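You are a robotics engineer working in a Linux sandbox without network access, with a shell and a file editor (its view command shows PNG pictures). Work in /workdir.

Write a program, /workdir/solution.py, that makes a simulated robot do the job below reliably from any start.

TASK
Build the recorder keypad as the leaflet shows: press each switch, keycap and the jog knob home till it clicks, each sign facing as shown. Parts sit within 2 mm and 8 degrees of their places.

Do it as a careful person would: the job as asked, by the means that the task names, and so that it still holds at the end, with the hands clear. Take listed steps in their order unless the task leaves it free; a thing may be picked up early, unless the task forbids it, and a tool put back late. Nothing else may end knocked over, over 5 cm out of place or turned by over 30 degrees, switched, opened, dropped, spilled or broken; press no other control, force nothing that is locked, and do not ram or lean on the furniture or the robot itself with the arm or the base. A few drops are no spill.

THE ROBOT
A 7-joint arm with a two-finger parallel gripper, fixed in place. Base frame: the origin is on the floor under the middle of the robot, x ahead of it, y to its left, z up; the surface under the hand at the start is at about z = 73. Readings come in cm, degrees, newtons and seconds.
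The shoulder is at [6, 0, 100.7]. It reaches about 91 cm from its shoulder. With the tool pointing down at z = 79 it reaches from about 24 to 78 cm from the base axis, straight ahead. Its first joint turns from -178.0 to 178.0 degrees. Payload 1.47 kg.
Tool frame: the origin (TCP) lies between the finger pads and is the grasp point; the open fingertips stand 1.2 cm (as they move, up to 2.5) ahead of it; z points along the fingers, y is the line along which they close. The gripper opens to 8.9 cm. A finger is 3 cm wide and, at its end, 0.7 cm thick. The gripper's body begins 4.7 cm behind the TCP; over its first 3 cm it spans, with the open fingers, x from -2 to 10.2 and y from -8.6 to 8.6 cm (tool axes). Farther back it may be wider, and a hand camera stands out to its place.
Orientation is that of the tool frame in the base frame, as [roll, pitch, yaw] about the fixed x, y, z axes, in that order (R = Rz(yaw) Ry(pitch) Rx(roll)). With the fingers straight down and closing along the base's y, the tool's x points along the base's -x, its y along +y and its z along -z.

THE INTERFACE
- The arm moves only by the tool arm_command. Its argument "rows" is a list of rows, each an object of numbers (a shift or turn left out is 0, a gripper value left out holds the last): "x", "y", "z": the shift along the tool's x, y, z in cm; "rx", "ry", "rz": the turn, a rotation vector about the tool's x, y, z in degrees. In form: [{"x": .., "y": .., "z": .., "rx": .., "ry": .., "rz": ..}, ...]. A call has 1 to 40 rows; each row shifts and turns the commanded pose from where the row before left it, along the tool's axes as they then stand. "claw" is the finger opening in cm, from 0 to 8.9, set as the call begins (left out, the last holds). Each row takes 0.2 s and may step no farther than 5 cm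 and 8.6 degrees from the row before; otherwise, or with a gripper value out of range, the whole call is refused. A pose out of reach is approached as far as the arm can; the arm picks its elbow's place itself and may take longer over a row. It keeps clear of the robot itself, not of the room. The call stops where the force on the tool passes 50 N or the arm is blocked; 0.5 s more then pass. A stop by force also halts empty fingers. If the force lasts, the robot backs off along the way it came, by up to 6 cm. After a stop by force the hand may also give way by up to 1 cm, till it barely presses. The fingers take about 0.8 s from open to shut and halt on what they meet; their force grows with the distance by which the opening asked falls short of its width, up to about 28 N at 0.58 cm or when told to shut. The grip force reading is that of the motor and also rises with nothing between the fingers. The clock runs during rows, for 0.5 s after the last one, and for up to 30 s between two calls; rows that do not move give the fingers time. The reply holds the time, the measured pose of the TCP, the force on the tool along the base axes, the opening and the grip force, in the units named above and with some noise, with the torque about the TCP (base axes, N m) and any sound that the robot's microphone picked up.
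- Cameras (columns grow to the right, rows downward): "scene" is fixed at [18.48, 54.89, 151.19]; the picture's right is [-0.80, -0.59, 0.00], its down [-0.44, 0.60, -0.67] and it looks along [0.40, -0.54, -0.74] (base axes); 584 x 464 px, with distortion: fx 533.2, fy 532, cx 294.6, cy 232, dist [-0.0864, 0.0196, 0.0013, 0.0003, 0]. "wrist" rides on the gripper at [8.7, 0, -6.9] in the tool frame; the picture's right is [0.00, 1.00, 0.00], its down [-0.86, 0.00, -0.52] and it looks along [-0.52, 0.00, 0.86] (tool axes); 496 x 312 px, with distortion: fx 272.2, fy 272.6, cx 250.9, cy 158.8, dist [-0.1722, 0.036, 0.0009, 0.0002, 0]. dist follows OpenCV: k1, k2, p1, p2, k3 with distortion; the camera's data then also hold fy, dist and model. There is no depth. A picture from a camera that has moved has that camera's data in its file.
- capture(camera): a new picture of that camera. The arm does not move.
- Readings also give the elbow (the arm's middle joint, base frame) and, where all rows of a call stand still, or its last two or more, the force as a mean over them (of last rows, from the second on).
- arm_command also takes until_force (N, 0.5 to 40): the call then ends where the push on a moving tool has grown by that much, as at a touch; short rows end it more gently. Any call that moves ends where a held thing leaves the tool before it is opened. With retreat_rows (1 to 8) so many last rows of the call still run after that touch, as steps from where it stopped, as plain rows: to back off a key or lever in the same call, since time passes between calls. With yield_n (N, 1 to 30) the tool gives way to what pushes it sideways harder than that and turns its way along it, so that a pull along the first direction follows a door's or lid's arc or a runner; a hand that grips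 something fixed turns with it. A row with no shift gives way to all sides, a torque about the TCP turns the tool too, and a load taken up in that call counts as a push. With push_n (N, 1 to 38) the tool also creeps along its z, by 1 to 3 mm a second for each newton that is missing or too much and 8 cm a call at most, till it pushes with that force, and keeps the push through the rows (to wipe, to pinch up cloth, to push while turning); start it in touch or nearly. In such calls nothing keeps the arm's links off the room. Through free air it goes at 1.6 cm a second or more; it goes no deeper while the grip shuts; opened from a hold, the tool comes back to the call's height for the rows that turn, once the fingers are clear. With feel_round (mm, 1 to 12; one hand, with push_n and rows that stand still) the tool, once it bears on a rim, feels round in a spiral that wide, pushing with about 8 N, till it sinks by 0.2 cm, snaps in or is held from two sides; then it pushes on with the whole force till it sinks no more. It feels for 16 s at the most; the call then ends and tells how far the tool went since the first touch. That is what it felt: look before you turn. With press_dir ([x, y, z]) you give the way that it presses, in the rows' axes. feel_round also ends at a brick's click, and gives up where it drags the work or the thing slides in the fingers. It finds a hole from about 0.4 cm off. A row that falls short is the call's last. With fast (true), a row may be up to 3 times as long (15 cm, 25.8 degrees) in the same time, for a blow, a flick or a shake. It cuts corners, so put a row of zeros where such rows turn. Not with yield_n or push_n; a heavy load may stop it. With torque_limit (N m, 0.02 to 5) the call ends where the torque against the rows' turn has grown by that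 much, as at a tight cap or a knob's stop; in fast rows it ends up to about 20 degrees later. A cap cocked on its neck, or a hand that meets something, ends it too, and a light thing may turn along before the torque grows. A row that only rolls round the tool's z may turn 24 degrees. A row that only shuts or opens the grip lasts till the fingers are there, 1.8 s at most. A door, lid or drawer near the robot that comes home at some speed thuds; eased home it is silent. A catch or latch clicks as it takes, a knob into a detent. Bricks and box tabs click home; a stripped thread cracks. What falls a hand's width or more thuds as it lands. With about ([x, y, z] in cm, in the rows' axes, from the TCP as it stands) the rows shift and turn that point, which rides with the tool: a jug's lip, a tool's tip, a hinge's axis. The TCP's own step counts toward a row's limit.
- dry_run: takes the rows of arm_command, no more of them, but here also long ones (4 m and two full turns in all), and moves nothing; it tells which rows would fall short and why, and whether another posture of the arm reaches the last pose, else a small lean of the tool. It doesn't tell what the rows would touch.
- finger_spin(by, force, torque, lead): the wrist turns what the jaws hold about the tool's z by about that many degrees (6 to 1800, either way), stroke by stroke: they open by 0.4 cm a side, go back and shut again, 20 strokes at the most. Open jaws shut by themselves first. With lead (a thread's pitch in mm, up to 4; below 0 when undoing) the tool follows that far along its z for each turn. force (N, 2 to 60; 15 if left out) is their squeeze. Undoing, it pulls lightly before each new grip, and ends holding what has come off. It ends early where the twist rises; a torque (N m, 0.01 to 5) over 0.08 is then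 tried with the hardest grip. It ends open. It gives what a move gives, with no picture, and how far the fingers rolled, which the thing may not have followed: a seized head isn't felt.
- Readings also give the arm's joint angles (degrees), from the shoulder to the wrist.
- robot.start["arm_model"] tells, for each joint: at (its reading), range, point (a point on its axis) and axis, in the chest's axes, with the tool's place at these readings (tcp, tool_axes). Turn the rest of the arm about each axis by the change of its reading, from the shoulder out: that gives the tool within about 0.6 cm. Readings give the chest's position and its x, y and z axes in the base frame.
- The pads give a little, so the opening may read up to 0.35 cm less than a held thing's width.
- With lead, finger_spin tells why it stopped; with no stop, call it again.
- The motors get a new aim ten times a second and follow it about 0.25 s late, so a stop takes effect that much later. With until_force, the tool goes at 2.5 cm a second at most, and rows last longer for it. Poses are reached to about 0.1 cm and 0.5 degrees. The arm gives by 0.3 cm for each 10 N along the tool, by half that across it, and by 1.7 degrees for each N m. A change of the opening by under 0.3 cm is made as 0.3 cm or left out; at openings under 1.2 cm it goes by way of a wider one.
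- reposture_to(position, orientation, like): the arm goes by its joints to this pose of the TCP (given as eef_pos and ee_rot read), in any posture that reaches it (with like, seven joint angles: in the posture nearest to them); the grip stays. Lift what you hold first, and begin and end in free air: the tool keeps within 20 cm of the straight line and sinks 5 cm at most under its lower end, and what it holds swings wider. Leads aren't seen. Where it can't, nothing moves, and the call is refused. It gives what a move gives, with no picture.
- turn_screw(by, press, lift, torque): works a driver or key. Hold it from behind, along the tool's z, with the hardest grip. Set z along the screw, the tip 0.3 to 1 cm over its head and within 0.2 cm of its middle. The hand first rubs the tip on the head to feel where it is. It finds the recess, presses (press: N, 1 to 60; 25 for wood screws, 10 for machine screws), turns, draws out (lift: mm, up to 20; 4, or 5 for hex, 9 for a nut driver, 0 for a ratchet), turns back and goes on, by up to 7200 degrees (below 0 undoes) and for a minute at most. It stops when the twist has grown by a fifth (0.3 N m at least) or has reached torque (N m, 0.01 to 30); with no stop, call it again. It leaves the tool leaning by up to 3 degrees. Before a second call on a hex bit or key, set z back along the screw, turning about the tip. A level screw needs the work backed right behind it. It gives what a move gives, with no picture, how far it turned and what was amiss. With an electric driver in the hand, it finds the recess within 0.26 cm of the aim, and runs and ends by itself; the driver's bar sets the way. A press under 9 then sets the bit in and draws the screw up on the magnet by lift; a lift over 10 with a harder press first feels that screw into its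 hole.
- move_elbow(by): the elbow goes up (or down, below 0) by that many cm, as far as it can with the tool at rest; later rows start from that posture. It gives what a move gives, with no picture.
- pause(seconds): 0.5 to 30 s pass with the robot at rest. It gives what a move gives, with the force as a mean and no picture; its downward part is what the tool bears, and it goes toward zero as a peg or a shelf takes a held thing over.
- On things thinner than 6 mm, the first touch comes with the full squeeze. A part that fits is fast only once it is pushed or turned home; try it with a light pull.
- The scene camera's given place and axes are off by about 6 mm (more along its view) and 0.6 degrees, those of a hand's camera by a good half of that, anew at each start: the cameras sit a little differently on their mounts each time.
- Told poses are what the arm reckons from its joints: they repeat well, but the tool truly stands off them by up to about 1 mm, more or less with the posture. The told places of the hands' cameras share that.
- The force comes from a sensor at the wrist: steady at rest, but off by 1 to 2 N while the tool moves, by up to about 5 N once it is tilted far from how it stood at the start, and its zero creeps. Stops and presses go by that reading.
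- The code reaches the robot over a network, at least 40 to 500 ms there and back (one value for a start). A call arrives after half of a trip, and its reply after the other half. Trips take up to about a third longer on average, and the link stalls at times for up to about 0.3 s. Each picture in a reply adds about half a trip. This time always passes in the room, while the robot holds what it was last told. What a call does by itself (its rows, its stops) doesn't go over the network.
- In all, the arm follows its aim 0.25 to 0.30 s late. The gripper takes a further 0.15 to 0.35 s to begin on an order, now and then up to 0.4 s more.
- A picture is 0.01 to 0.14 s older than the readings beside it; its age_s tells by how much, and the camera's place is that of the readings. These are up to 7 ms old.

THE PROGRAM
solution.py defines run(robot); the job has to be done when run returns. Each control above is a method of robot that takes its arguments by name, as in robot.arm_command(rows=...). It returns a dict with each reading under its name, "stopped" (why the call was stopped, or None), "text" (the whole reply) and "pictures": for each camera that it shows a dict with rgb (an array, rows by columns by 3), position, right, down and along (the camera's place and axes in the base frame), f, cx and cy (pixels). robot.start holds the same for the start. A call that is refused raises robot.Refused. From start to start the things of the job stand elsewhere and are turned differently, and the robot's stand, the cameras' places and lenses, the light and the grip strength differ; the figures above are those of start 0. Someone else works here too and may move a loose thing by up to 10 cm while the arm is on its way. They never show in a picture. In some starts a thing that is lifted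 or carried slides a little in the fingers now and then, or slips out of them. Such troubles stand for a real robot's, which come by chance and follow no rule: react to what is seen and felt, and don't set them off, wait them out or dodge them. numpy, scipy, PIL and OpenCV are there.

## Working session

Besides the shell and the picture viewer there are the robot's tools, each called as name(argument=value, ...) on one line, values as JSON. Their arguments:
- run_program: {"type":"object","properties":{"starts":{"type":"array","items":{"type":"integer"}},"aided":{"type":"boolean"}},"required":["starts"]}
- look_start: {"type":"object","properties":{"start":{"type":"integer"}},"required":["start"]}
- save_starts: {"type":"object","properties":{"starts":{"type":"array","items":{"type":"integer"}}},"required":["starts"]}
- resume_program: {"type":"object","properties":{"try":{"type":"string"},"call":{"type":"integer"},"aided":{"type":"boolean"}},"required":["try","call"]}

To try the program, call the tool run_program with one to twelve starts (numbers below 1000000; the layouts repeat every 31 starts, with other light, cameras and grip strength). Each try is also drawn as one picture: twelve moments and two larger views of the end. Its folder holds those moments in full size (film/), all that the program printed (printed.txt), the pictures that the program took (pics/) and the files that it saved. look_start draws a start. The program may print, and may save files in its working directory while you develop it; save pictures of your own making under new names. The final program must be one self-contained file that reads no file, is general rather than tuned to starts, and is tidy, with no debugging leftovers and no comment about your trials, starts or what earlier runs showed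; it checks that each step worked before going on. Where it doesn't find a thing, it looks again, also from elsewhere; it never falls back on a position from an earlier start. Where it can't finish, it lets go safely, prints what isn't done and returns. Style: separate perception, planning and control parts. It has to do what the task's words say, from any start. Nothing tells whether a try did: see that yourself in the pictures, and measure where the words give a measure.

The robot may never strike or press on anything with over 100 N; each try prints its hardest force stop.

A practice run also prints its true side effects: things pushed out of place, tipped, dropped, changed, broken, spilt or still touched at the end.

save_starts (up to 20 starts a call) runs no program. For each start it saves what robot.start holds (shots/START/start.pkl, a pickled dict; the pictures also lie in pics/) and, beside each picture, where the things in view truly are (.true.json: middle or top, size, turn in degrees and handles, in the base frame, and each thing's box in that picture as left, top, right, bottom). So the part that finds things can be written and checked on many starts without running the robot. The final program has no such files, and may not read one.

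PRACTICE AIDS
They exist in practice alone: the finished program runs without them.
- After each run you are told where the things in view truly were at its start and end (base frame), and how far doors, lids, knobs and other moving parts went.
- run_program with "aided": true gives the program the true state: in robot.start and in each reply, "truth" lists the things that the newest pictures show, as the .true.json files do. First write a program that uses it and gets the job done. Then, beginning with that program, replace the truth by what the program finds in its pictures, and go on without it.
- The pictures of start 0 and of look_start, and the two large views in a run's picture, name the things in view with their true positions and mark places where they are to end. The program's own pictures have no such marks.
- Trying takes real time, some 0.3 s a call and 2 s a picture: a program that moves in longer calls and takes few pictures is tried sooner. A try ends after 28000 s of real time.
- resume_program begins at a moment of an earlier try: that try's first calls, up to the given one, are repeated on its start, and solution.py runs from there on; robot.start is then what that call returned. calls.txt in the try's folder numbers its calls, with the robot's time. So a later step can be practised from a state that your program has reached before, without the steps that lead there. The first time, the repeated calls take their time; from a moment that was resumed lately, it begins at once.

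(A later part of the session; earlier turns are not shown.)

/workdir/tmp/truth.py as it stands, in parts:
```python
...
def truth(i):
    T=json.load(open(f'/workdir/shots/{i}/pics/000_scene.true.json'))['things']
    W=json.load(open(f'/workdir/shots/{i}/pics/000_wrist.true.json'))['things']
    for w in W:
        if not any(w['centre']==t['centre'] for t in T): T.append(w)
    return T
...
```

```bash
cd /workdir && cat src/c_search.py src/d_kinematics.py src/e_room.py
```

```text
@dataclass
class Part:
    kind: str
    pose: np.ndarray
    resting: bool = False    # it lies on a level surface, so its tilt is known exactly
    score: float = 0.0

    @property
    def middle(self):
        return apply(self.pose, SHAPES[self.kind].middle)


def veil(picture, blocks):
    """The pixels that show the blocks."""
    mask = np.zeros(picture.free.shape, np.uint8)
    for block, piece in itertools.product(blocks, lattice(*[np.arange(-7, 8, 2) / 8] * 2, [0])):
        corners = (piece + lattice([-1, 1], [-1, 1], [-8, 8]) / 8) * block.half
        cv2.fillConvexPoly(mask, picture.outline(apply(block.pose, corners)), 1)
    return cv2.dilate(mask, np.ones((5, 5), np.uint8)) > 0


def floor_under(points, blocks):
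    return np.max([blocks[name].top_under(points) for name in ("board", "holder", "case")], axis=0)


def lay_out_things(pictures, plan, blocks):
    """A plan of whatever lies on the desk, the board, the holder or the case."""
    floor = floor_under(plan.points(BOARD_Z), blocks)
    odd, coloured = [], []
    for picture in pictures:
        ground = is_like(picture, WOOD_TONES) | is_like(picture, BOARD_TONES) & veil(picture, [blocks["board"]])
        neutral = np.all(np.abs(picture.tones[..., :2] - (0.04, 0)) < (0.3, 0.1), axis=-1)
        pale = neutral & (picture.tones[..., 2] > 4.45) & veil(picture, [blocks["holder"], blocks["case"]])
        odd.append(~ground & ~pale)
        coloured.append(~ground & ~neutral & ~is_like(picture, BOARD_TONES))
    odd, coloured = (plan.lay_out(pictures, images, floor + 0.7)[0] for images in (odd, coloured))
    points = plan.points(floor)
    holes = np.vstack([apply(blocks["case"].pose, KEY_PLACES), apply(blocks["holder"].pose, POCKET_PLACES)])
    at_hole = np.any([np.linalg.norm(plan.xy - hole[:2], axis=-1) < 1.2 for hole in holes], axis=0)
    along = apply(inverse(blocks["board"].pose), points)[..., 0]
    on_desk = (np.abs(along) < DESK_HALF_WIDTH - 1.5) & (blocks["leaflet"].distance(points) > 0.2)
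    return np.where(at_hole, np.minimum(4 * blur(coloured, 1), 1), odd) * on_desk


def best_views(pictures, point, blocks, count=3):
    """The nearest few pictures that have a clear sight of the point."""
    def clear(picture):
        ray = point + np.outer(np.arange(1.5, 8, 0.5), unit(picture.camera[:3, 3] - point))
        return picture.shows(point) and clearance(ray, blocks.values()) > 0.2
    return sorted(filter(clear, pictures), key=lambda picture: np.linalg.norm(picture.camera[:3, 3] - point))[:count]


def likely_kinds(views, point):
    """The kinds of part whose main colour is seen at the point."""
    ball = point + lattice(*[np.linspace(-0.5, 0.5, 5)] * 3)
    tone = np.hstack([sample(view.tones, view.project(ball)[None]) for view in views])
    fits = np.array([density(tone, mean - SIDE_SHADE / 3 * Z, np.multiply(scatter, 1.4))
                     for mean, scatter in MATERIALS.values()])
    share = dict(zip(MATERIALS, np.mean(fits > 0.15 * fits.max(axis=0) + 0.01, axis=(1, 2))))
    return [kind for kind, shape in SHAPES.items() if share[shape.main_material] > 0.12]


def guess_parts(views, point):
    """What may lie at the point: a rough pose and a score for each kind that has the colours seen there."""
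    guesses = []
    for kind in likely_kinds(views, point) if views else ():
        (pose, score), = search(views, SHAPES[kind], point, 1, effort=0.3)
        if score > LEAST_SCORE:
            overflow = np.mean([Window(view, SHAPES[kind], pose).overflow(pose) for view in views])
            guesses.append(Part(kind, pose, score=score - 3 * overflow))
    return [part for part in guesses if part.score > LEAST_SCORE]


LEAST_SCORE = 0.5


def find_parts(pictures, plan, things, blocks):
    """Guesses for all things in a plan, the best first."""
    things = things * ndimage.binary_opening(things > 0.3, np.ones((3, 3)))
    peaks = blur(things, 0.45 / Plan.CELL) + 0.3 * blur(things, 1.2 / Plan.CELL)
    guesses = []
    for xy in plan.xy[(peaks == ndimage.maximum_filter(peaks, 7)) & (peaks > 0.5)]:
        point = np.r_[xy, 0.7 + np.mean(floor_under(np.r_[xy, BOARD_Z] + square(0.5, 0), blocks))]
        guesses += guess_parts(best_views(pictures, point, blocks), point)
    return sorted(guesses, key=lambda part: -part.score)


def level_freedom(pose):
    """The twists that shift a part or turn it about the vertical."""
    return np.vstack([np.eye(6)[:3], np.r_[0, 0, 0, pose[2, :3]]])


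def is_on_floor(shape, pose, blocks):
    corners = apply(pose, shape.corners)
    floor = floor_under(apply(pose, shape.middle), blocks)
    floors = [floor, floor - POCKET_DEPTH] if floor > BOARD_Z + 0.5 else [floor]
    return np.min(np.abs(corners[:, 2].min() - 0.05 - np.array(floors))) < 0.22


def locate(pictures, kind, centre, blocks):
    """The exact pose of a part from close pictures; one that rests on a level surface is preferred."""
    shape = SHAPES[kind]
    found = search(pictures, shape, centre, 3)
    windows = [Window(picture, shape, found[0][0]) for picture in pictures]

    def best_lookalike(pose):
        return min((turned_about(pose, shape.middle, twist) for twist in shape.lookalikes),
                   key=lambda other: misfit(windows, other))

    options = []
    for rough, score in found:
        free = refine(pictures, shape, best_lookalike(rough))
        options.append((1.15 * misfit(windows, free) + 100, Part(kind, free, False, score)))
        for up in shape.rests[shape.rests @ free[2, :3] > np.cos(np.radians(22))]:
            pose = turned_about(free, shape.middle, np.r_[0, 0, 0, np.radians(swing(up, free[2, :3]))])
            pose = refine(pictures, shape, pose, level_freedom(pose), (1.5, 1.0, 0.7))
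            if is_on_floor(shape, pose, blocks):
                pose = best_lookalike(pose)
                pose = refine(pictures, shape, pose, level_freedom(pose), (0.8, 0.7, 0.7))
                options.append((misfit(windows, pose), Part(kind, pose, True, score)))
    return min(options, key=lambda option: option[0])[1]


# ======================================================================================
# Planning
# ======================================================================================


class Kinematics:
    """Tells which tool poses the arm reaches comfortably, with its elbow up."""

    def __init__(self, start):
        model = start["arm_model"]
        self.chest = make_pose(np.array(start["chest axes"]).T, start["chest position"])
        self.zero = np.array(model["at"])
        self.points = np.array(model["point"])
        self.axes = unit(np.array(model["axis"]))
        self.tool = make_pose(np.array(model["tool_axes"]).T, model["tcp"])
        self.low, self.high = np.array(model["range"]).T + [[12], [-12]]
        self.low[3] = 42.0    # the elbow stays bent
        self.low[5] = 12.0    # the wrist does not flip
        self.shoulder = apply(self.chest, self.points[0])
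        self.wrist = apply(inverse(self.tool), self.points[6])
        self.span = np.linalg.norm(np.diff(self.points[[0, 3, 5, 6]], axis=0), axis=1).sum()

    def azimuth(self, position):
        return bearing(position - self.shoulder)

    def forward(self, joints):
        """The tool pose, and a point on and the direction of each joint's axis."""
        frame, points, axes = self.chest, [], []
        for point, axis, angle in zip(self.points, self.axes, np.radians(joints - self.zero)):
            points.append(apply(frame, point))
            axes.append(frame[:3, :3] @ axis)
            rotation = cv2.Rodrigues(axis * angle)[0]
            frame = frame @ make_pose(rotation, point - rotation @ point)
        return frame @ self.tool, np.array(points), np.array(axes)

    def posture(self, pose, strict=True):
        """Joint angles for the pose, or None where it is out of reach or, if strict, near a limit."""
        if np.linalg.norm(apply(pose, self.wrist) - self.shoulder) > self.span:
            return None
        azimuth = self.azimuth(apply(pose, [0, 0, -20]))
        roll = wrap(azimuth - heading_of(pose))
        joints = np.array([azimuth, 35.0, 0.0, 90.0, 0.0, 55.0, roll])
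        for _ in range(30):
            reached, points, axes = self.forward(joints)
            error = np.r_[pose[:3, 3] - reached[:3, 3],
                          20 * cv2.Rodrigues(pose[:3, :3] @ reached[:3, :3].T)[0].ravel()]
            if np.linalg.norm(error) < 0.05:
                joints[6] = wrap(joints[6])
                in_range = np.all((joints > self.low) & (joints < self.high))
                return joints if not strict or (in_range and points[5, 2] > DESK_Z + 11) else None
            jacobian = np.vstack([np.cross(axes, reached[:3, 3] - points).T, 20 * axes.T])
            jacobian[:, 2] = 0
            step = np.degrees(jacobian.T @ np.linalg.solve(jacobian @ jacobian.T + np.eye(6), error))
            joints = joints + step * min(1.0, 20 / np.abs(step).max())
        return None


def heading_of(pose):
    """Where the camera's side of the tool would face if the tool were set upright."""
    return bearing(turn(swing(pose[:3, 2], -Z)) @ pose[:3, 0])


def straight_path(start, goal, step, turn_step=7.5):
    """Poses along a straight move, without the start."""
    rotation = turn_vector(start[:3, :3].T @ goal[:3, :3])
    shift = goal[:3, 3] - start[:3, 3]
    count = int(max(np.linalg.norm(shift) / step, np.linalg.norm(rotation) / turn_step)) + 1
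    return [make_pose(start[:3, :3] @ turn(rotation * share), start[:3, 3] + shift * share)
            for share in np.arange(1, count + 1) / count]


def rolling_path(start, goal, roll, step):
    """Like straight_path, but the heading changes the way round that is nearest to `roll`."""
    headings = np.array([heading_of(start), heading_of(goal)])
    change = roll + wrap(headings[1] - headings[0] - roll)
    lean, last_lean = swing(-Z, start[:3, 2]), swing(-Z, goal[:3, 2])
    shift = goal[:3, 3] - start[:3, 3]
    count = int(max(np.linalg.norm(shift) / step,
                    (abs(change) + np.linalg.norm(last_lean - lean)) / 8.4)) + 1
    return [make_pose(turn(lean + (last_lean - lean) * share)
                      @ pointing_down(headings[0] + change * share), start[:3, 3] + shift * share)
            for share in np.arange(1, count + 1) / count]


def hand_clearance(tool, opening, blocks):
    points = np.vstack([finger_points(opening)[::3], body_points(opening)])
    return clearance(apply(tool, points + tip_depth(opening) * Z), blocks)


def at_travel_height(tool):
    """The pose lifted till the hand passes over everything that lies on the desk."""
    room = hand_clearance(tool, 3.0, [])
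    return shifted(tool, max(0.0, TRAVEL_HEIGHT - room) * Z)


def plan_views(target, tool, kinematics, blocks, count, avoid=()):
    """Tool poses from which the hand's camera sees the target from clearly different sides."""
    azimuth = kinematics.azimuth(target)
    roll_now = wrap(heading_of(tool) - kinematics.azimuth(tool[:3, 3]))
    sides = [Z] + [turn((azimuth + around) * Z) @ turn(slant * Y) @ Z
                   for slant in (28, 45) for around in range(0, 360, 30)]
    sides = [side for side in sides
             if clearance(target + np.outer(np.arange(2.2, 8, 0.5), side), blocks) > 0.7]
    rays = [unit(np.array([-ahead, aside, 1.0])) for ahead in (0.22, 0.5, 0.72)
            for aside in (-0.45, 0.0, 0.45)]
    options = []
    for roll in (roll_now, *range(-150, 151, 60)):
        upright = pointing_down(azimuth + roll)
        for side, ray in itertools.product(sides, rays):
            lean = np.degrees(np.arccos(np.clip(-side @ upright @ ray, -1, 1)))
            slant = np.degrees(np.arccos(side[2]))
            if lean < 40:
                cost = lean + 0.3 * abs(roll - roll_now) + max(0.0, slant - 30) * 1.5
                options.append((cost, side, upright, ray))
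    views, taken = [], list(avoid)
    for _, side, upright, ray in sorted(options, key=lambda option: option[0]):
        if any(side @ other > np.cos(np.radians(27)) for other in taken):
            continue
        axes = turn(swing(upright @ ray, -side)) @ upright
        view = make_pose(axes, target - axes @ CAMERA_IN_TOOL)
        rise = at_travel_height(view)[2, 3] - view[2, 3]
        view = shifted(view, side * max(13.0, rise / side[2]))
        if hand_clearance(view, 6.0, blocks) > 1.8 and kinematics.posture(view) is not None:
            views.append(view)
            taken.append(side)
            if len(views) == count:
                break
    return views


def plan_travel(start, joints, goal, kinematics, blocks):
    """A path between two poses at travel height that keeps the wrist within its range."""
    roll = (joints[6] - kinematics.posture(goal, strict=False)[6]
            + kinematics.azimuth(goal[:3, 3]) - kinematics.azimuth(start[:3, 3]))
    for pull in (0.0, 5.0, 10.0, 16.0):
        first, last = (shifted(end, pull * (0.15 * Z - turn(kinematics.azimuth(end[:3, 3]) * Z) @ X))
                       for end in (start, goal))
        path = rolling_path(first, last, roll, TRAVEL_STEP)
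        if all(hand_clearance(pose, 6.0, blocks) > 1.4
               and kinematics.posture(pose, strict=False) is not None for pose in path[1:-1:3]):
            break
    if pull:
        path = straight_path(start, first, TRAVEL_STEP) + path + straight_path(last, goal, TRAVEL_STEP)
    return path
```

```bash
cd /workdir && cat dev/collect.py dev/data.py dev/parts.py dev/t_scene.py dev/mont.py dev/build.sh; cat tmp/v17.py tmp/v18.py tmp/truth.py
```

```text
import pickle, time
class Arm:
    def __init__(s, robot):
        s.robot=robot; s.kin=Kinematics(robot.start); s.note(robot.start); s.pics=[]; s.blocks=[]
    def note(s,r):
        s.reply=r; s.pose=make_pose(Rotation.from_euler('xyz',r['ee_rot'],degrees=True).as_matrix(),r['eef_pos']); s.joints=np.array(r['joint angles']); return r
    def follow(s,path,**kw):
        rows=[]
        for a,b in zip([s.pose]+path,path):
            t=twist_between(a,b); rows.append(dict(zip(('x','y','z','rx','ry','rz'),np.r_[t[:3],np.degrees(t[3:])].tolist())))
        for i in range(0,len(rows),40):
            r=s.note(s.robot.arm_command(rows=rows[i:i+40],**kw))
            if r['stopped']: print(r['stopped']); break
    def repost(s,g):
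        q=s.kin.posture(g)
        s.note(s.robot.reposture_to(position=g[:3,3].tolist(),orientation=Rotation.from_matrix(g[:3,:3]).as_euler('xyz',degrees=True).tolist(),like=q.tolist()))
    def go(s,g):
        q=s.kin.posture(g)
        if q is None: print('unreachable',g[:3,3]); return False
        s.follow(plan_travel(s.pose,s.joints,g,s.kin,s.blocks)+[g])
        e=twist_between(g,s.pose)
        if np.linalg.norm(e[:3])>.3: print('dev',e.round(2),q.round(),s.joints)
        return True
    def snap(s,tag,cam='wrist'):
        r=s.robot.capture(camera=cam)
        s.pics.append(dict(tag=tag,pic=r['pictures'][cam],tool=s.pose,w=s.reply['gripper_width'],truth=r['truth'],q=s.joints))
        return r['truth']
CAM=np.array([8.7,0,-6.9])
def cam_at(p,R): return make_pose(R,np.array(p)-R@CAM)
def run(robot):
    t0=time.time()
    a=Arm(robot); T=[]
    def add(tr):
        for t in tr:
            if 'yaw' in t and not any(u['centre']==t['centre'] for u in T): T.append(t)
    add(robot.start['truth'])
    a.pics.append(dict(tag='scene',pic=robot.start['pictures']['scene'],tool=a.pose,w=8.9,truth=robot.start['truth']))
    h=90 if a.joints[6]<0 else -90
    sg=1 if a.pose[1,3]>0 else -1
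    a.repost(cam_at([52,sg*18,118],pointing_down(h,25))); add(a.snap('over'))
    a.go(cam_at([52,-sg*18,118],pointing_down(h,25))); add(a.snap('over'))
    m=[t for t in T if 'board' in t['name']]
    m=np.array(m[0]['centre']) if m else np.array([t for t in T if 'holder' in t['name']][0]['centre'])-[8.5,0,0]
    a.blocks=[Block(make_pose(turn(-57*Y),[m[0]+17.8,m[1],73])@make_pose(position=[15.5,0,-2.5]),np.array([15.5,21,2.5])),Block(make_pose(position=[m[0]+8.5,m[1],74.4]),np.array([1.7,12,.6]))]
    for dy in np.linspace(-36,36,7)*sg:
        if a.go(cam_at([m[0]+2,m[1]+dy,99],pointing_down(h,31))): add(a.snap('survey'))
    case=[t for t in T if 'case' in t['name']][-1]; c=np.array(case['centre'])
    a.blocks.append(Block(make_pose(turn(case['yaw']*Z),c-.5*Z),np.array([10.5,4,1.1])))
    for hh,p in [(135,20),(90,0),(30,5),(-45,10),(-90,30),(-90,0)][::1 if h>0 else -1]:
        R=pointing_down(hh,p)
        if a.go(cam_at(c-18*R@unit(np.array([-.4,0,.9])),R)): a.snap('case')
    parts=[t for t in T if ('key ' in t['name'] or 'keycap' in t['name'] or 'knob' in t['name'])]
    rng=np.random.default_rng(0)
    sel=[t for t in parts if t['tilt']>3 or ('white' in t['name']) or (abs(t['centre'][0]-m[0]-7)<2.5 and abs(t['centre'][1]-m[1])<12)]
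    rest=[t for t in parts if t not in sel]; sel+= [rest[i] for i in rng.permutation(len(rest))[:max(1,6-len(sel))]]
    for t in sorted(sel,key=lambda t:t['centre'][1]):
        t1=time.time(); vs=plan_views(np.array(t['centre']),a.pose,a.kin,a.blocks,3)
        if len(vs)<3 or time.time()-t1>1.5: print('views',len(vs),time.time()-t1)
        for g in vs:
            a.go(g); a.snap(('part',t['name'],tuple(t['centre'])))
    pickle.dump(dict(pics=a.pics,truth=T),open('data.pkl','wb'))
    print(time.time()-t0, len(a.pics), len(parts))
import glob, pickle, sys
sys.path[:0]=['/workdir/dev','/workdir']
from mont import *
def datasets():
    return {int(f.split('start')[1].split('/')[0]):pickle.load(open(f,'rb')) for f in sorted(glob.glob('/workdir/runs/*/data.pkl'))}
from data import *; from lib import *; import time
np.set_printoptions(suppress=True,precision=2,linewidth=200)
def instances(D=None):
    D=D or datasets(); S=pickle.load(open('/workdir/tmp/scenes.pkl','rb')); out=[]
    for k,d in D.items():
        m=S[k][0]; G={}
        for p in d['pics']:
            if isinstance(p['tag'],tuple): G.setdefault(p['tag'],[]).append(p)
        for tag,ps in G.items():
            t=[t for t in ps[-1]['truth'] if tuple(t['centre'])==tag[2]]
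            if not t: continue
            kind={'key switch':'switch','jog knob':'knob'}.get(tag[1],tag[1].split()[0])
            out.append(dict(start=k,kind=kind,t=t[0],pics=[Picture(p['pic'],p['tool'],p['w'],m) for p in ps]))
    return out
def true_upright(t):
    return make_pose(turn(t['yaw']*Z),[*t['centre'][:2],t['foot_top_z'][0]])
def overlay(pic,shape,pose,sc=3):
    w=Window(pic,shape,pose); r=w.compare(pose,.3)
    a=cv2.resize(w.rgb.astype(np.uint8),(64*sc,64*sc),interpolation=cv2.INTER_CUBIC); s=64*sc/w.size
    for f in w.faces(pose):
        cv2.polylines(a,[np.round(((pic.project(apply(pose,f.corners))-w.corner+.5)*s-.5)*16).astype(np.int32)],True,(255,0,255),1,cv2.LINE_AA,4)
    return a[...,::-1], cv2.resize((128+3*r).clip(0,255).astype(np.uint8),(64*sc,64*sc))[...,::-1]
from data import *; from lib import *; import time
D=datasets(); S={}
np.set_printoptions(suppress=True,precision=2,linewidth=200)
for k,d in D.items():
    t0=time.time(); m=Calibration()
    P=lambda tags:[Picture(p['pic'],p['tool'],p['w'],m) for p in d['pics'] if p['tag'] in tags]
    ov,sv,cs=P(['over']),P(['survey']),P(['case'])
    m.cast=colour_cast(ov); print(m.cast)
    b=find_board(ov); c=find_case(ov+sv,range(6))
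    c2,n=fit_edges(cs+sv,c,case_edges(range(6)),(1,1,1,.1,.1,.1),(14,8,4,2.5,2.5),True)
    B=Bench(ov+sv)
    f=lambda p:f"{p[:3,3]} {bearing(p[:3,0]):.1f} T{tilt_of(p):.2f}"
    print(k,'board',f(b),f(B.board),'holder',f(B.holder),'leaf',f(B.leaflet))
    tw=twist_between(np.eye(4),m.correction)
    print('    case',f(c),'->',f(c2),n,'mount',tw[:3],np.degrees(tw[3:]),f'{time.time()-t0:.1f}s')
    print('    single', *[(twist_between(c2,fit_edges([p],c2,case_edges(range(6)),(1,1,1,1e-4,1e-4,.1))[0])[:3]*10) for p in cs])
    m.margin=3; S[k]=(m,c2,B)
pickle.dump(S,open('/workdir/tmp/scenes.pkl','wb'))
import sys, pickle, cv2, numpy as np
def load(f):
    if f.endswith('.pkl'):
        r=pickle.load(open(f,'rb')); return list(r['pictures'].values())[0]['rgb'][...,::-1]
    return cv2.imread(f)
def montage(ims,cols,out,scale=1):
    ims=[cv2.resize(np.ascontiguousarray(i),None,fx=scale,fy=scale,interpolation=cv2.INTER_CUBIC) for i in ims]
    h=max(i.shape[0] for i in ims); w=max(i.shape[1] for i in ims)
    ims=[cv2.copyMakeBorder(i,0,h-i.shape[0]+2,0,w-i.shape[1]+2,cv2.BORDER_CONSTANT) for i in ims]
    while len(ims)%cols: ims.append(ims[0]*0)
    cv2.imwrite(out,np.vstack([np.hstack(ims[i:i+cols]) for i in range(0,len(ims),cols)]))
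if __name__=='__main__':
    montage([load(f) for f in sys.argv[3:]],int(sys.argv[1]),'/workdir/tmp/m.png',float(sys.argv[2]))
#!/bin/sh
cd /workdir; cat src/[a-z]_*.py > dev/lib.py
import sys; sys.path[:0]=['/workdir/dev']
from parts import *
D=datasets(); S=pickle.load(open('tmp/scenes.pkl','rb')); ims=[]
for k,d in D.items():
    t0=time.time(); m=S[k][0]; Ps=[Picture(p['pic'],p['tool'],p['w'],m) for p in d['pics'] if p['tag'] in('survey',)]
    B=dict(S[k][2].blocks(),case=block_under(S[k][1],CASE_HALF)); plan=Plan()
    F=find_parts(Ps,plan,lay_out_things(Ps,plan,B),B)
    T=[t for t in d['truth'] if t['name'] in('key switch','jog knob') or 'keycap' in t['name']]
    print(k,len(F),round(time.time()-t0,1)); hit=set(); good=[];bad=[]
    for g in F:
        c=g.middle
        i=np.argmin([np.linalg.norm(c-t['centre']) for t in T]); e=np.linalg.norm(c-T[i]['centre'])
        if e<1.2 and g.kind in T[i]['name']: hit.add(i); good.append(f'{g.kind[:3]}{g.score:.1f}')
        elif g.score>2.5: bad.append(f"{g.kind[:3]}{g.score:.1f}@{T[i]['name'][:5] if e<2 else c[:2].round()}")
    print('  good',*good); print('  bad',*bad)
    print('  missed',[(t['name'],t['centre']) for i,t in enumerate(T) if i not in hit])
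import sys; sys.path[:0]=['/workdir/dev']
from parts import *
I=instances(); rng=np.random.default_rng(2); S=pickle.load(open('tmp/scenes.pkl','rb')); n=int(sys.argv[1]); tt=[]
for it in I:
    k=it['start']; B=dict(S[k][2].blocks(),case=block_under(S[k][1],CASE_HALF)); t=it['t']
    t0=time.time(); c=np.array(t['centre']); p=locate(it['pics'][:n],it['kind'],c+rng.normal(0,.2,3),B); tt.append(time.time()-t0)
    per={'switch':90,'black':90,'red':90,'yellow':180,'knob':1}.get(it['kind'],360)
    dy=wrap(bearing(p.pose[:3,0])-t['yaw'],per) if t['tilt']!=90 else 0
    g=guess_parts(it['pics'][:n],p.middle)
    ok=abs(tilt_of(p.pose)-t['tilt'])<2 and abs(dy)<2 and np.linalg.norm(p.middle-c)<.2 and g and max(g,key=lambda x:x.score).kind==it['kind']
    if not ok: print(k,it['kind'],f"T{t['tilt']}>{tilt_of(p.pose):.0f} dy{dy:.0f}",p.resting,(p.middle-c)*10,f'{p.score:.1f}',*[f'{x.kind}{x.score:.1f}' for x in g])
print(np.mean(tt),np.max(tt))
import json
def truth(i):
    T=json.load(open(f'/workdir/shots/{i}/pics/000_scene.true.json'))['things']
    W=json.load(open(f'/workdir/shots/{i}/pics/000_wrist.true.json'))['things']
    for w in W:
        if not any(w['centre']==t['centre'] for t in T): T.append(w)
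    return T
if __name__=='__main__':
  other={}
  for i in range(31):
    s=f'{i}: '
    for t in truth(i):
        n=t['name']
        if not ('key' in n or 'knob' in n) or 'yaw' not in t:
            other.setdefault(n,(i,t)); continue
        n={'keypad case':'CASE','key switch':'s','jog knob':'knob'}.get(n,n.replace(' keycap',''))
        c=t['centre']
        s+=f"{n}({c[0]},{c[1]},{t.get('foot_top_z',[0])[0]},y{t.get('yaw'):.0f}"+(f",T{t['tilt']}" if t.get('tilt') else '')+') '
    if i>=7: print(s)
  for k,v in other.items():
    if 'patch' not in k: print(k,v)
```

```bash
cd /workdir && cat runs/007_start0/solution.py | head -220; ls runs/007_start0 runs/009_start43
```

```text
import pickle, time, os
import numpy as np, cv2
from scipy.spatial.transform import Rotation as Rot

def rot(axis, deg):
    a = np.asarray(axis, float)
    return Rot.from_rotvec(a / np.linalg.norm(a) * np.radians(deg)).as_matrix()
X, Y, Z = np.eye(3)
def down(heading):
    """tool pointing down, camera side (tool x) toward heading"""
    return rot(Z, heading) @ np.diag([1., -1., -1.])

class Kin:
    def __init__(s, start):
        m = start['arm_model']
        s.C = np.array(start['chest axes']).T; s.c = np.array(start['chest position'])
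        s.at = np.array(m['at']); s.lo, s.hi = np.array(m['range']).T
        s.pt = np.array(m['point']); s.ax = np.array(m['axis']); s.ax /= np.linalg.norm(s.ax, axis=1)[:, None]
        s.tcp = np.array(m['tcp']); s.R0 = np.array(m['tool_axes']).T
    def fk(s, q):
        R = s.C.copy(); t = s.c.copy(); P = []; A = []
        for i in range(7):
            P.append(R @ s.pt[i] + t); A.append(R @ s.ax[i])
            Ri = cv2.Rodrigues(s.ax[i] * np.radians(q[i] - s.at[i]))[0]
            t = t + R @ (s.pt[i] - Ri @ s.pt[i]); R = R @ Ri
        return R @ s.tcp + t, R @ s.R0, np.array(P), np.array(A)
    def ik(s, p, R, q):
        q = np.array(q, float)
        for it in range(80):
            p0, R0, P, A = s.fk(q)
            e = np.r_[p - p0, 20 * cv2.Rodrigues(R @ R0.T)[0].ravel()]
            if np.linalg.norm(e) < 0.01: return q
            J = np.vstack([np.cross(A, p0 - P).T, 20 * A.T])
            d = np.degrees(J.T @ np.linalg.solve(J @ J.T + 1.0 * np.eye(6), e))
            q = np.clip(q + d * min(1, 15 / np.abs(d).max()), s.lo, s.hi)
        return None
    def natural(s, p, R):
        a = np.degrees(np.arctan2(p[1], p[0] - 6)); h = np.degrees(np.arctan2(R[1, 0], R[0, 0]))
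        q = [a, 40, 0, 85, 0, 55, (a - h + 180) % 360 - 180]
        return s.ik(p, R, np.clip(q, s.lo, s.hi))

class Arm:
    def __init__(s, robot):
        s.r = robot; s.kin = Kin(robot.start); s.note(robot.start); s.n = 0
    def note(s, r):
        s.last = r
        s.p = np.array(r['eef_pos'], float); s.R = Rot.from_euler('xyz', r['ee_rot'], degrees=True).as_matrix()
        s.q = np.array(r['joint angles'])
        return r
    def rows(s, p0, R0, p, R, step=3., turn=6.):
        rv = Rot.from_matrix(R0.T @ R).as_rotvec(degrees=True)
        n = int(max(1, np.ceil(np.linalg.norm(p - p0) / step), np.ceil(np.linalg.norm(rv) / turn)))
        out = []; Rc = R0
        for i in range(n):
            d = Rc.T @ (p - p0) / n
            out.append(dict(zip(['x', 'y', 'z', 'rx', 'ry', 'rz'], map(float, np.r_[d, rv / n]))))
            Rc = Rc @ Rot.from_rotvec(rv / n, degrees=True).as_matrix()
        return out
    def move(s, p, R=None, step=3., turn=6., **kw):
        R = s.R if R is None else R
        rows = s.rows(s.p, s.R, np.array(p, float), R, step, turn)
        for i in range(0, len(rows), 40):
            r = s.note(s.r.arm_command(rows=rows[i:i + 40], **kw))
            if r['stopped']: break
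        return r
    def claw(s, w, n=1):
        return s.note(s.r.arm_command(rows=[{'x': 0}] * n, claw=w))
    def goto(s, p, R):
        p = np.array(p, float)
        q = s.kin.natural(p, R)
        kw = {} if q is None else dict(like=[float(a) for a in q])
        r = s.note(s.r.reposture_to(position=[float(a) for a in p], orientation=[float(a) for a in Rot.from_matrix(R).as_euler('xyz', degrees=True)], **kw))

        return r
    def snap(s, name, cam='wrist'):
        r = s.r.capture(camera=cam)
        pickle.dump(dict(r), open(f'{name}.pkl', 'wb'))
        return r
    def look(s, target, dist, heading, tilt=0):
        R = down(heading) @ rot(Y, tilt)
        cam = np.array(target) - dist * R @ np.array([-.516, 0, .856])
        return s.goto(cam - R @ np.array([8.7, 0, -6.9]), R)
def brief(tag, r):
    extra=[l[:90] for l in r['text'].split('\n') if l.split(':')[0] not in ('t','eef_pos','ee_rot','ft_force','torque','gripper_width','finger_force','joint angles','elbow','chest position','chest axes',"joints allow a turn about the tool's z of")]
    print(tag, r['t'], r['eef_pos'], r['ee_rot'], 'F', r['ft_force'], 'w', r['gripper_width'], r['finger_force'], extra)
def near(r, p, d=2):
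    print('   ',[(t['name'],t['centre'],t['yaw'],t['tilt'],t['foot_top_z']) for t in r['truth'] if 'yaw' in t and (np.linalg.norm(np.array(t['centre'][:2])-p[:2])<d or 'case' in t['name'])])
def settle(a,p,R,n=4,verbose=False):
    p=np.array(p,float)
    for i in range(n):
        a.move(p,R)
        e=a.p-p; er=Rot.from_matrix(a.R@R.T).as_rotvec(degrees=True)
        if verbose: print('   settle',e.round(2),er.round(1))
        if np.abs(e[:2]).max()<.025 and np.abs(er).max()<.25: break
def run(robot):
    a = Arm(robot)
    R0=down(-90)
    a.goto([57.2,12,86],R0)
    def pick(p,yaw,grip,w):
        R=down(yaw)
        a.move([p[0],p[1],83],R,claw=w)
        settle(a,[p[0],p[1],p[2]+grip+2.5],R,verbose=True)
        brief('close',a.claw(0))
        brief('lift',a.move([p[0],p[1],83],R,step=1.5))
    def scan(dest,z0,z1,offs):
        a.move([dest[0],dest[1],83],R0)
        best=[]
        c=np.array(dest,float)
        for ax in (0,1):
            res=[]
            for o in offs:
                d=c.copy(); d[ax]+=o
                settle(a,[*d,z0],R0); p0=a.p.copy()
                r=a.move([*d,z1],R0,step=0.06,until_force=1.5)
                print(f'  ax{ax} {o:+.2f} start {p0[:2]} end {a.p} w {r["gripper_width"]}')
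                res.append((a.p[ax],a.p[2]))
                a.move([a.p[0],a.p[1],z0],R0)
            res=np.array(res); lo=res[res[:,1]<res[:,1].min()+.12]
            c[ax]=lo[:,0].mean(); print('centre',c)
        settle(a,[*c,z0],R0)
        near(a.snap('x'),a.p)
        brief('down',a.move([*c,z1],R0,step=0.06,until_force=3))
        return c
    def press(c,top,w,**kw):
        brief('open',a.claw(w))
        a.move([*c,top+2.42+.5],R0); near(a.snap('x'),a.p)
        a.claw(0)
        settle(a,[*c,top+2.42+.5],R0)
        brief('touch',a.move([*c,top+2.42-.3],R0,step=0.06,until_force=2))
        for f in (8,12,16,20,24,28):
            r=a.note(robot.arm_command(rows=[{'x':0}]*6,push_n=f,**kw)); brief(f'push {f}',r)
            if 'snap' in r['text']: print({k:v for k,v in r.items() if 'snap' in str(v) and k!='text'}); break
        brief('after',a.note(robot.pause(seconds=.5)))
        a.move([*c,83],R0); a.claw(3); near(a.snap('x'),a.p)
    offs=[-.24,-.18,-.12,-.06,0,.06,.12,.18,.24]
    pick([60.9,-5.8,73.8],-91,.95,3)
    c=scan([59.6,15.9],76.15+.95+2.5,75.2+.95+2.5,offs)
    press(c,77.3,3,yield_n=1)
    pick([62.9,-10.1,73.8],-83,.15,3)
    c=scan(c,77.45+.15+2.5,76.8+.15+2.5,offs)
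    press(c,78.1,3,press_dir=[float(v) for v in R0.T@np.array([-.25,-.07,-1])])
    pick([48.6,30.8,73.8],-90,.2,6)
    c=scan([c[0]-.2,c[1]-16.2],77.3+.2+2.5,76.1+.2+2.5,offs)
    press(c,78.,6,yield_n=1,press_dir=[float(v) for v in R0.T@np.array([-.25,0,-1])])
runs/007_start0:
calls.txt
film
film.png
pics
printed.txt
solution.py
x.pkl

runs/009_start43:
calls.txt
data.pkl
film
film.png
pics
printed.txt
solution.py
```

View /workdir/start0/pics/000_scene.png

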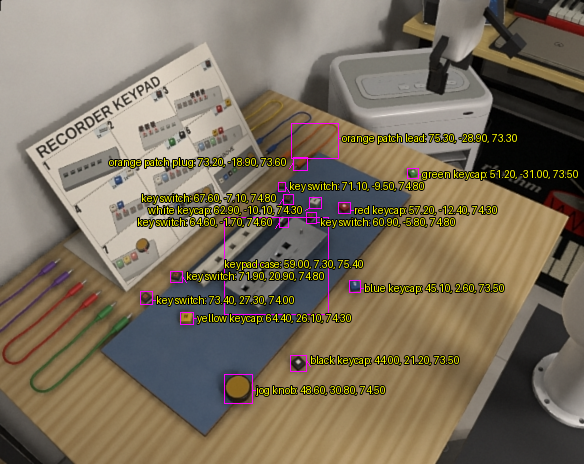

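```bash
cd /workdir && python -c "
import sys; sys.path[:0]=['tmp']
from truth import *
T=truth(0)
for t in T: print(t)
" | cut -c1-420 | head -30; cat runs/007_start0/printed.txt | cut -c1-260 | grep -v '^  ax' | grep -v settle | head -70
```

```text
{'name': 'keypad case', 'centre': [59.0, 7.3, 75.4], 'size': [21.0, 8.0, 3.3], 'yaw': -90.0, 'tilt': 0, 'foot_top_z': [73.8, 77.1], 'box': [224, 217, 328, 314]}
{'name': 'key switch', 'centre': [73.4, 27.3, 74.0], 'size': [1.6, 1.6, 2.0], 'yaw': -91.0, 'tilt': 0, 'foot_top_z': [73.0, 75.0], 'box': [140, 291, 152, 304]}
{'name': 'key switch', 'centre': [64.6, -1.7, 74.6], 'size': [1.6, 1.6, 2.0], 'yaw': -170.0, 'tilt': 90, 'foot_top_z': [73.8, 75.4], 'box': [279, 217, 288, 227]}
{'name': 'key switch', 'centre': [67.6, -7.1, 74.8], 'size': [1.6, 1.6, 2.0], 'yaw': -164.0, 'tilt': 0, 'foot_top_z': [73.8, 75.8], 'box': [283, 194, 293, 204]}
{'name': 'key switch', 'centre': [71.9, 20.9, 74.8], 'size': [1.6, 1.6, 2.0], 'yaw': 24.0, 'tilt': 0, 'foot_top_z': [73.8, 75.8], 'box': [170, 271, 182, 282]}
{'name': 'key switch', 'centre': [71.1, -9.5, 74.8], 'size': [1.6, 1.6, 2.0], 'yaw': 121.0, 'tilt': 0, 'foot_top_z': [73.8, 75.8], 'box': [278, 182, 285, 191]}
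{'name': 'key switch', 'centre': [60.9, -5.8, 74.8], 'size': [1.6, 1.6, 2.0], 'yaw': -1.0, 'tilt': 0, 'foot_top_z': [73.8, 75.8], 'box': [306, 212, 316, 223]}
{'name': 'white keycap', 'centre': [62.9, -10.1, 74.3], 'size': [1.8, 1.8, 1.1], 'yaw': -83.0, 'tilt': 0, 'foot_top_z': [73.8, 74.9], 'box': [309, 197, 321, 208]}
{'name': 'blue keycap', 'centre': [45.1, 2.6, 73.5], 'size': [1.8, 1.8, 1.1], 'yaw': 137.0, 'tilt': 0, 'foot_top_z': [73.0, 74.1], 'box': [349, 280, 360, 292]}
{'name': 'black keycap', 'centre': [44.0, 21.2, 73.5], 'size': [1.8, 1.8, 1.1], 'yaw': 167.0, 'tilt': 0, 'foot_top_z': [73.0, 74.1], 'box': [290, 355, 306, 371]}
{'name': 'green keycap', 'centre': [51.2, -31.0, 73.5], 'size': [1.8, 1.8, 1.1], 'yaw': 56.0, 'tilt': 0, 'foot_top_z': [73.0, 74.1], 'box': [407, 168, 418, 178]}
{'name': 'yellow keycap', 'centre': [64.4, 26.1, 74.3], 'size': [1.8, 1.8, 1.1], 'yaw': -145.0, 'tilt': 0, 'foot_top_z': [73.8, 74.9], 'box': [180, 312, 193, 324]}
{'name': 'red keycap', 'centre': [57.2, -12.4, 74.3], 'size': [1.8, 1.8, 1.1], 'yaw': -17.0, 'tilt': 0, 'foot_top_z': [73.8, 74.9], 'box': [338, 202, 350, 213]}
{'name': 'jog knob', 'centre': [48.6, 30.8, 74.5], 'size': [4.2, 4.2, 1.5], 'yaw': -19.0, 'tilt': 0, 'foot_top_z': [73.8, 75.3], 'box': [224, 374, 252, 403]}
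{'name': 'orange patch plug', 'centre': [73.2, -18.9, 73.6], 'size': [1.2, 1.2, 5.0], 'yaw': 180.0, 'tilt': 90, 'foot_top_z': [73.0, 74.2], 'box': [293, 157, 307, 170]}
{'name': 'orange patch lead', 'centre': [75.3, -28.9, 73.3], 'corners': [[74.0, -35.2, 73.2], [77.2, -35.2, 73.2], [77.4, -21.2, 73.6], [73.2, -21.2, 73.6]], 'top_z': 73.6, 'box': [291, 123, 338, 158]}
close 7.6 [60.79, -5.76, 77.27] [179.8, -0.1, -91.2] F [0.4, -0.4, -0.5] w 1.57 28.1 ['mean force: [0.43, -0.47, -0.39]']
lift 9.1 [60.82, -5.8, 82.94] [-180.0, -0.1, -91.2] F [0.2, -0.4, -0.8] w 1.57 28.0 []
centre [59.57 15.9 ]
centre [59.57 15.92]
    [('keypad case', [59.0, 7.3, 75.4], -90.0, 0, [73.8, 77.1]), ('key switch', [59.6, 15.8, 77.2], 0.0, 1, [76.2, 78.2])]
down 154.1 [59.58, 15.9, 78.73] [-179.9, 0.3, -89.9] F [0.4, -0.1, 2.3] w 1.57 28.0 []
open 155.6 [59.57, 15.9, 78.62] [-179.9, 0.3, -90.4] F [0.2, 0.2, -0.3] w 2.96 0.0 ['mean force: [0.16, -0.13, 0.74]']
    [('keypad case', [59.0, 7.3, 75.4], -90.0, 0, [73.8, 77.1]), ('key switch', [59.6, 15.8, 76.3], 0.0, 0, [75.3, 77.3])]
touch 162.0 [59.57, 15.92, 79.72] [-180.0, 0.1, -89.8] F [-0.1, -0.1, -0.1] w 0.0 22.4 ['stopped in row 10: the force on the tool changed by as much as was asked; the commanded po']
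push 8 163.9 [59.61, 15.93, 79.66] [-180.0, 0.0, -90.2] F [-1.6, -0.2, 8.7] w 0.0 22.2 ['mean force: [-1.81, -0.42, 6.95]']
push 12 165.8 [59.61, 15.95, 79.64] [-179.7, 0.1, -90.3] F [-1.0, -0.6, 12.2] w 0.0 21.7 ['mean force: [-1.28, -0.53, 11.21]']
push 16 167.8 [59.55, 15.94, 79.57] [-179.6, 0.3, -90.2] F [-0.3, 0.6, 14.5] w 0.0 21.6 ['mean force: [-1.63, -0.46, 14.57]', 'heard: snap']
{'heard': 'snap'}
after 168.9 [59.56, 15.94, 79.57] [-179.7, 0.3, -90.2] F [-0.2, 0.3, 14.8] w 0.0 21.8 ['mean force: [-0.28, 0.37, 14.71]']
    [('keypad case', [59.0, 7.3, 75.4], -90.0, 0, [73.8, 77.1]), ('key switch', [59.6, 15.9, 76.2], 0.0, 0, [75.2, 77.2])]
close 179.7 [62.9, -10.0, 76.35] [180.0, 0.0, -83.4] F [0.3, 0.2, -0.2] w 1.79 27.8 ['mean force: [0.22, 0.23, -0.29]']
lift 181.4 [62.9, -10.1, 83.01] [-179.9, -0.1, -82.9] F [0.6, 0.0, 0.1] w 1.79 27.6 []
centre [59.55 15.92]
centre [59.55  15.985]
    [('keypad case', [59.0, 7.3, 75.4], -90.0, 0, [73.8, 77.1]), ('key switch', [59.6, 15.9, 76.2], 0.0, 0, [75.2, 77.2]), ('white keycap', [59.6, 15.9, 78.2], -89.0, 0, [77.7, 78.8])]
down 318.1 [59.61, 15.99, 79.45] [179.9, -0.1, -90.1] F [0.4, -0.6, 0.1] w 1.79 27.8 []
open 319.4 [59.6, 16.0, 79.44] [179.9, -0.1, -90.1] F [0.4, -0.2, -0.4] w 2.96 0.1 ['mean force: [0.44, -0.47, -0.22]']
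    [('keypad case', [59.0, 7.3, 75.4], -90.0, 0, [73.8, 77.1]), ('key switch', [59.6, 15.9, 76.2], 0.0, 0, [75.2, 77.2]), ('white keycap', [59.6, 15.9, 77.5], -90.0, 0, [77.0, 78.1])]
touch 328.7 [59.54, 15.96, 80.48] [-179.9, 0.0, -89.8] F [-0.1, -0.4, 0.4] w 0.0 22.3 ['stopped in row 10: the force on the tool changed by as much as was asked; the commanded po']
push 8 330.6 [59.57, 15.98, 80.44] [-179.8, -0.1, -90.3] F [-1.1, -0.9, 8.5] w 0.0 21.6 ['mean force: [-1.01, -0.73, 7.39]']
push 12 332.6 [59.57, 15.98, 80.43] [-179.6, -0.1, -90.3] F [-1.7, -0.6, 13.0] w 0.0 22.4 ['mean force: [-2.02, -0.72, 12.19]']
push 16 334.5 [59.58, 15.98, 80.32] [-179.6, -0.1, -90.3] F [-4.2, -1.4, 18.0] w 0.0 22.0 ['mean force: [-3.47, -1.18, 16.23]', 'heard: snap']
{'heard': 'snap'}
after 335.6 [59.6, 15.98, 80.32] [-179.6, -0.1, -90.3] F [-3.8, -1.3, 17.7] w 0.0 22.0 ['mean force: [-4.09, -1.34, 17.94]']
    [('keypad case', [59.0, 7.3, 75.4], -90.0, 0, [73.8, 77.1]), ('key switch', [59.6, 15.9, 76.2], 0.0, 0, [75.2, 77.2]), ('white keycap', [59.6, 15.9, 77.4], -90.0, 0, [76.8, 77.9])]
close 346.8 [48.57, 30.76, 76.5] [-179.6, -0.1, -89.9] F [0.2, -0.7, 0.2] w 4.16 27.5 ['mean force: [0.04, -0.64, 0.02]']
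lift 348.6 [48.65, 30.78, 82.97] [179.8, 0.1, -89.9] F [0.2, -0.3, -0.6] w 4.16 28.6 []
centre [59.33444444 -0.215     ]
centre [59.33444444 -0.22      ]
    [('keypad case', [59.0, 7.3, 75.4], -90.0, 0, [73.8, 77.1]), ('jog knob', [59.4, -0.2, 78.1], -19.0, 0, [77.3, 78.9])]
down 476.7 [59.28, -0.29, 79.69] [179.9, 0.3, -90.0] F [0.2, -1.0, 0.1] w 4.16 27.5 ['stopped in row 8: the force on the tool changed by as much as was asked; the commanded pos']
open 478.0 [59.28, -0.29, 79.7] [179.9, 0.3, -90.0] F [0.5, -0.8, 0.1] w 6.05 0.0 ['mean force: [0.45, -0.8, -0.02]']
    [('keypad case', [59.0, 7.3, 75.4], -90.0, 0, [73.8, 77.1]), ('jog knob', [59.2, -0.4, 77.0], -19.0, 0, [76.2, 77.7])]
touch 485.7 [59.28, -0.2, 80.14] [179.8, 0.0, -90.0] F [0.7, -0.2, 0.6] w 0.0 22.6 ['stopped in row 14: the force on the tool changed by as much as was asked; the commanded po']
push 8 487.6 [59.27, -0.2, 80.12] [-179.9, 0.1, -90.0] F [1.7, -0.9, 6.7] w 0.0 22.4 ['mean force: [0.68, -0.05, 6.35]']
push 12 489.5 [59.24, -0.19, 80.1] [-179.5, 0.1, -90.0] F [2.1, -0.3, 12.1] w 0.0 21.8 ['mean force: [1.72, -0.33, 10.84]']
push 16 491.4 [59.18, -0.21, 80.09] [-179.1, 0.1, -89.9] F [4.1, -0.3, 15.5] w 0.0 22.0 ['mean force: [2.66, -0.25, 14.75]']
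push 20 493.4 [59.18, -0.19, 80.0] [-178.9, 0.1, -89.9] F [4.0, -0.4, 19.8] w 0.0 22.3 ['mean force: [3.71, -0.54, 18.42]', 'heard: snap']
{'heard': 'snap'}
after 494.5 [59.18, -0.19, 80.0] [-178.9, 0.1, -90.0] F [3.8, -0.3, 19.6] w 0.0 22.1 ['mean force: [3.81, -0.52, 19.78]']
    [('keypad case', [59.0, 7.3, 75.4], -90.0, 0, [73.8, 77.1]), ('jog knob', [59.2, -0.3, 76.8], -19.0, 0, [76.1, 77.6])]
```

```bash
cd /workdir && python -c "
import sys; sys.path[:0]=['tmp']
from truth import *
import numpy as np
for i in range(31):
    T=truth(i)
    c=[t for t in T if 'case' in t['name']][0]
    P=[t for t in T if t['name'] in('key switch','jog knob') or 'keycap' in t['name']]
    oth=[t['name'] for t in T if t not in P and 'patch' not in t['name'] and 'case' not in t['name']]
    s=f\"{i}: n{len(P)} C{c['centre']} y{c['yaw']:.0f} \"
    for t in P:
        d=min(np.linalg.norm(np.array(t['centre'][:2])-u['centre'][:2]) for u in P if u is not t)
        if t['tilt']>2 or d<3 or t['centre'][0]>c['centre'][0]+14 : s+=f\"{t['name'].replace('key switch','s').replace(' keycap','')}({t['centre'][0]-c['centre'][0]:.1f},{t['centre'][1]-c['centre'][1]:.1f},{t['foot_top_z'][0]},y{t['yaw']:.0f},T{t['tilt']}\"+(f',d{d:.1f}' if d<3 else '')+') '
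    print(s,oth)
"
```

```text
0: n13 C[59.0, 7.3, 75.4] y-90 s(14.4,20.0,73.0,y-91,T0) s(5.6,-9.0,73.8,y-170,T90)  []
1: n13 C[59.0, 7.3, 75.4] y-90 white(13.5,-20.3,73.0,y63,T32) jog knob(-11.4,23.4,73.0,y-179,T21)  []
2: n13 C[59.0, 2.3, 75.4] y-90 s(15.6,14.3,73.0,y52,T0)  ['blue work board', 'switch holder']
3: n13 C[59.0, 12.3, 75.4] y-90 s(17.0,5.3,72.7,y91,T150) s(15.9,18.5,73.0,y-150,T0) white(15.4,-16.6,73.0,y164,T0)  ['blue work board', 'switch holder']
4: n13 C[59.0, 2.3, 75.4] y-90 s(15.4,-7.4,73.0,y-167,T90) s(14.6,1.6,73.0,y16,T90) s(15.4,-20.6,73.0,y-80,T90)  ['blue work board']
5: n13 C[59.0, 2.3, 75.4] y-90 s(15.9,15.8,73.0,y-5,T0) s(6.0,-12.8,73.8,y-157,T90) s(15.1,12.0,73.0,y12,T0) s(16.1,1.8,73.0,y77,T0) s(14.1,-19.2,73.0,y-26,T0) white(16.1,-12.8,73.0,y69,T0) red(0.3,-33.2,73.0,y91,T90)  ['blue work board', 'switch holder']
6: n13 C[59.0, 17.3, 75.4] y-90 s(14.7,-7.1,73.0,y-110,T0,d2.8) s(15.0,-9.9,73.0,y94,T90,d2.8) yellow(14.0,10.4,73.0,y-37,T23) jog knob(-12.3,26.5,72.8,y-67,T15)  ['blue work board', 'switch holder']
7: n13 C[53.0, 2.7, 75.3] y180 s(22.1,24.0,73.0,y18,T0) s(22.3,9.0,73.0,y141,T0) s(21.5,17.3,73.0,y68,T90) s(20.9,-3.6,73.0,y120,T0) s(15.1,-7.3,73.8,y-84,T0) white(14.9,-1.5,73.8,y171,T0)  []
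8: n13 C[59.0, 12.3, 75.4] y-90 s(16.5,-3.3,73.0,y-166,T0) s(15.1,-9.3,73.0,y175,T0) yellow(15.6,2.2,73.0,y123,T0) red(-11.8,-19.2,73.0,y-178,T32)  ['cooler swing button']
9: n13 C[59.0, 12.3, 75.4] y-90 s(15.5,5.4,73.0,y-96,T90) s(15.8,-9.6,73.0,y121,T0) s(14.4,-3.0,73.0,y91,T0) black(-11.8,23.4,73.0,y49,T24)  ['blue work board']
10: n13 C[59.0, 2.3, 75.4] y-90 s(15.5,3.2,73.0,y-127,T0) s(14.6,16.3,73.0,y165,T90) s(16.2,-2.4,73.0,y162,T0) s(16.1,13.2,73.0,y73,T0) white(16.0,7.8,73.0,y-76,T0) jog knob(-12.7,19.9,72.8,y-109,T13)  []
11: n13 C[59.0, 12.3, 75.4] y-90 s(15.9,-8.5,72.7,y-7,T150) s(15.2,2.9,72.7,y-89,T150) white(13.9,-12.0,73.0,y112,T41)  ['blue work board', 'switch holder']
12: n13 C[59.0, -17.7, 75.4] y-90 s(15.7,3.3,73.0,y-50,T0) s(15.5,17.5,73.0,y8,T0) s(14.8,0.1,73.0,y92,T90) white(15.3,-13.6,73.0,y-10,T0) blue(-12.2,19.3,73.0,y-106,T90)  []
13: n13 C[59.0, 17.3, 75.4] y-90 s(15.4,17.9,73.0,y169,T0) s(14.7,-21.4,73.0,y156,T90) s(14.2,-15.5,73.0,y-54,T0) white(13.9,-6.3,73.0,y-56,T23)  ['blue work board']
14: n13 C[59.0, 2.3, 75.4] y-90 s(14.1,15.9,73.0,y-116,T0) s(15.0,-2.2,73.0,y-109,T0) yellow(16.0,4.9,73.0,y-21,T0)  ['blue work board', 'switch holder']
15: n13 C[64.0, 12.3, 75.4] y-90 s(14.9,-1.7,73.0,y21,T0) white(13.6,-14.8,73.0,y108,T31) yellow(15.6,15.0,73.0,y148,T0)  ['blue work board', 'switch holder']
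16: n13 C[59.0, 12.3, 75.4] y-90 s(15.0,-6.3,73.0,y-179,T0) white(15.1,-16.9,73.0,y-52,T0)  ['blue work board']
17: n13 C[59.0, 12.3, 75.4] y-90 s(17.8,2.6,72.7,y1,T30) s(16.6,20.3,72.7,y-24,T150) s(15.0,10.4,73.0,y-81,T0) s(15.7,-11.0,73.0,y-102,T0) white(14.2,-7.4,73.0,y29,T32)  ['blue work board', 'switch holder']
18: n13 C[59.0, 2.3, 75.4] y-90 s(16.2,13.3,73.0,y4,T90) s(14.1,7.7,73.0,y-95,T0) black(-11.4,18.6,73.0,y-151,T38) yellow(15.4,-12.4,73.0,y-78,T0)  ['blue work board', 'switch holder']
19: n13 C[59.0, 2.3, 75.4] y-90 s(16.4,1.1,73.0,y140,T0) s(15.6,5.9,73.0,y32,T0) white(15.3,-14.0,73.0,y143,T0) blue(-12.2,25.4,73.0,y113,T28) black(-12.4,21.1,73.0,y100,T90)  []
20: n13 C[64.0, 12.3, 75.4] y-90 s(16.5,-5.4,72.7,y-163,T150) blue(-11.8,26.4,73.0,y100,T40) yellow(15.5,3.7,73.0,y-162,T0)  []
21: n13 C[59.0, 12.3, 75.4] y-90 s(14.7,10.9,73.0,y-103,T90) s(16.6,20.5,72.7,y65,T150) s(15.9,-6.3,72.7,y-73,T150) s(17.4,7.5,73.0,y180,T90) white(15.5,-18.6,73.0,y54,T0)  ['blue work board', 'switch holder']
22: n13 C[47.8, -1.8, 75.2] y-4 s(25.7,35.0,73.0,y-112,T0) s(18.7,27.9,73.8,y63,T0) s(26.9,5.1,73.0,y126,T0) s(28.3,-6.2,72.7,y149,T150) s(27.0,19.2,73.0,y-41,T0) s(18.8,-1.2,73.8,y162,T0) white(26.7,12.9,73.0,y-118,T0) black(14.2,37.6,73.8,y-82,T0) yellow(26.2,23.6,73.0,y137,T0) red(20.0,-8.1,73.8,y-149,T0) jog knob(-1.5,38.4,73.0,y86,T13)  ['blue work board']
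23: n13 C[59.0, 7.3, 75.4] y-90 s(16.9,14.4,72.7,y108,T150) s(15.4,4.5,73.0,y114,T0) s(16.1,-11.3,73.0,y-170,T0) s(15.1,19.7,73.0,y-131,T0)  ['blue work board']
24: n13 C[64.0, 2.3, 75.4] y-90 s(14.5,7.5,73.0,y142,T0) white(17.0,-8.0,73.0,y135,T0) yellow(16.7,-3.9,73.0,y118,T0)  []
25: n13 C[59.0, 12.3, 75.4] y-90 s(15.5,6.9,73.0,y87,T0) s(14.7,-7.2,73.0,y149,T0) red(-11.5,-17.2,73.0,y153,T36)  ['blue work board']
26: n13 C[59.0, 12.3, 75.4] y-90 s(15.7,4.3,73.0,y-45,T0) s(17.7,11.0,73.0,y-133,T90) s(14.2,-10.2,73.0,y41,T0) white(16.6,-2.3,73.0,y-132,T0) yellow(15.4,18.4,73.0,y141,T0)  ['blue work board']
27: n13 C[59.0, 7.3, 75.4] y-90 s(15.3,14.9,73.0,y60,T0)  []
28: n13 C[59.0, 12.3, 75.4] y-90 s(15.9,17.5,73.0,y-88,T0) s(15.3,-0.6,73.0,y84,T90) s(15.1,10.5,73.0,y77,T90) s(16.0,-19.4,73.0,y-92,T90) green(-10.4,-32.6,73.0,y158,T38)  []
29: n13 C[59.0, 12.3, 75.4] y-90 s(15.6,9.7,73.0,y-39,T0) s(16.5,-6.0,73.0,y34,T0) yellow(15.5,15.6,73.0,y-76,T0)  ['blue work board']
30: n13 C[59.0, 2.3, 75.4] y-90 s(5.7,9.1,73.8,y91,T90) s(16.3,-9.3,73.0,y-140,T0) s(15.4,-2.9,73.0,y-29,T0) black(-11.5,18.9,73.0,y-125,T30) yellow(15.8,3.4,73.0,y-66,T0)  ['blue work board', 'switch holder']
```

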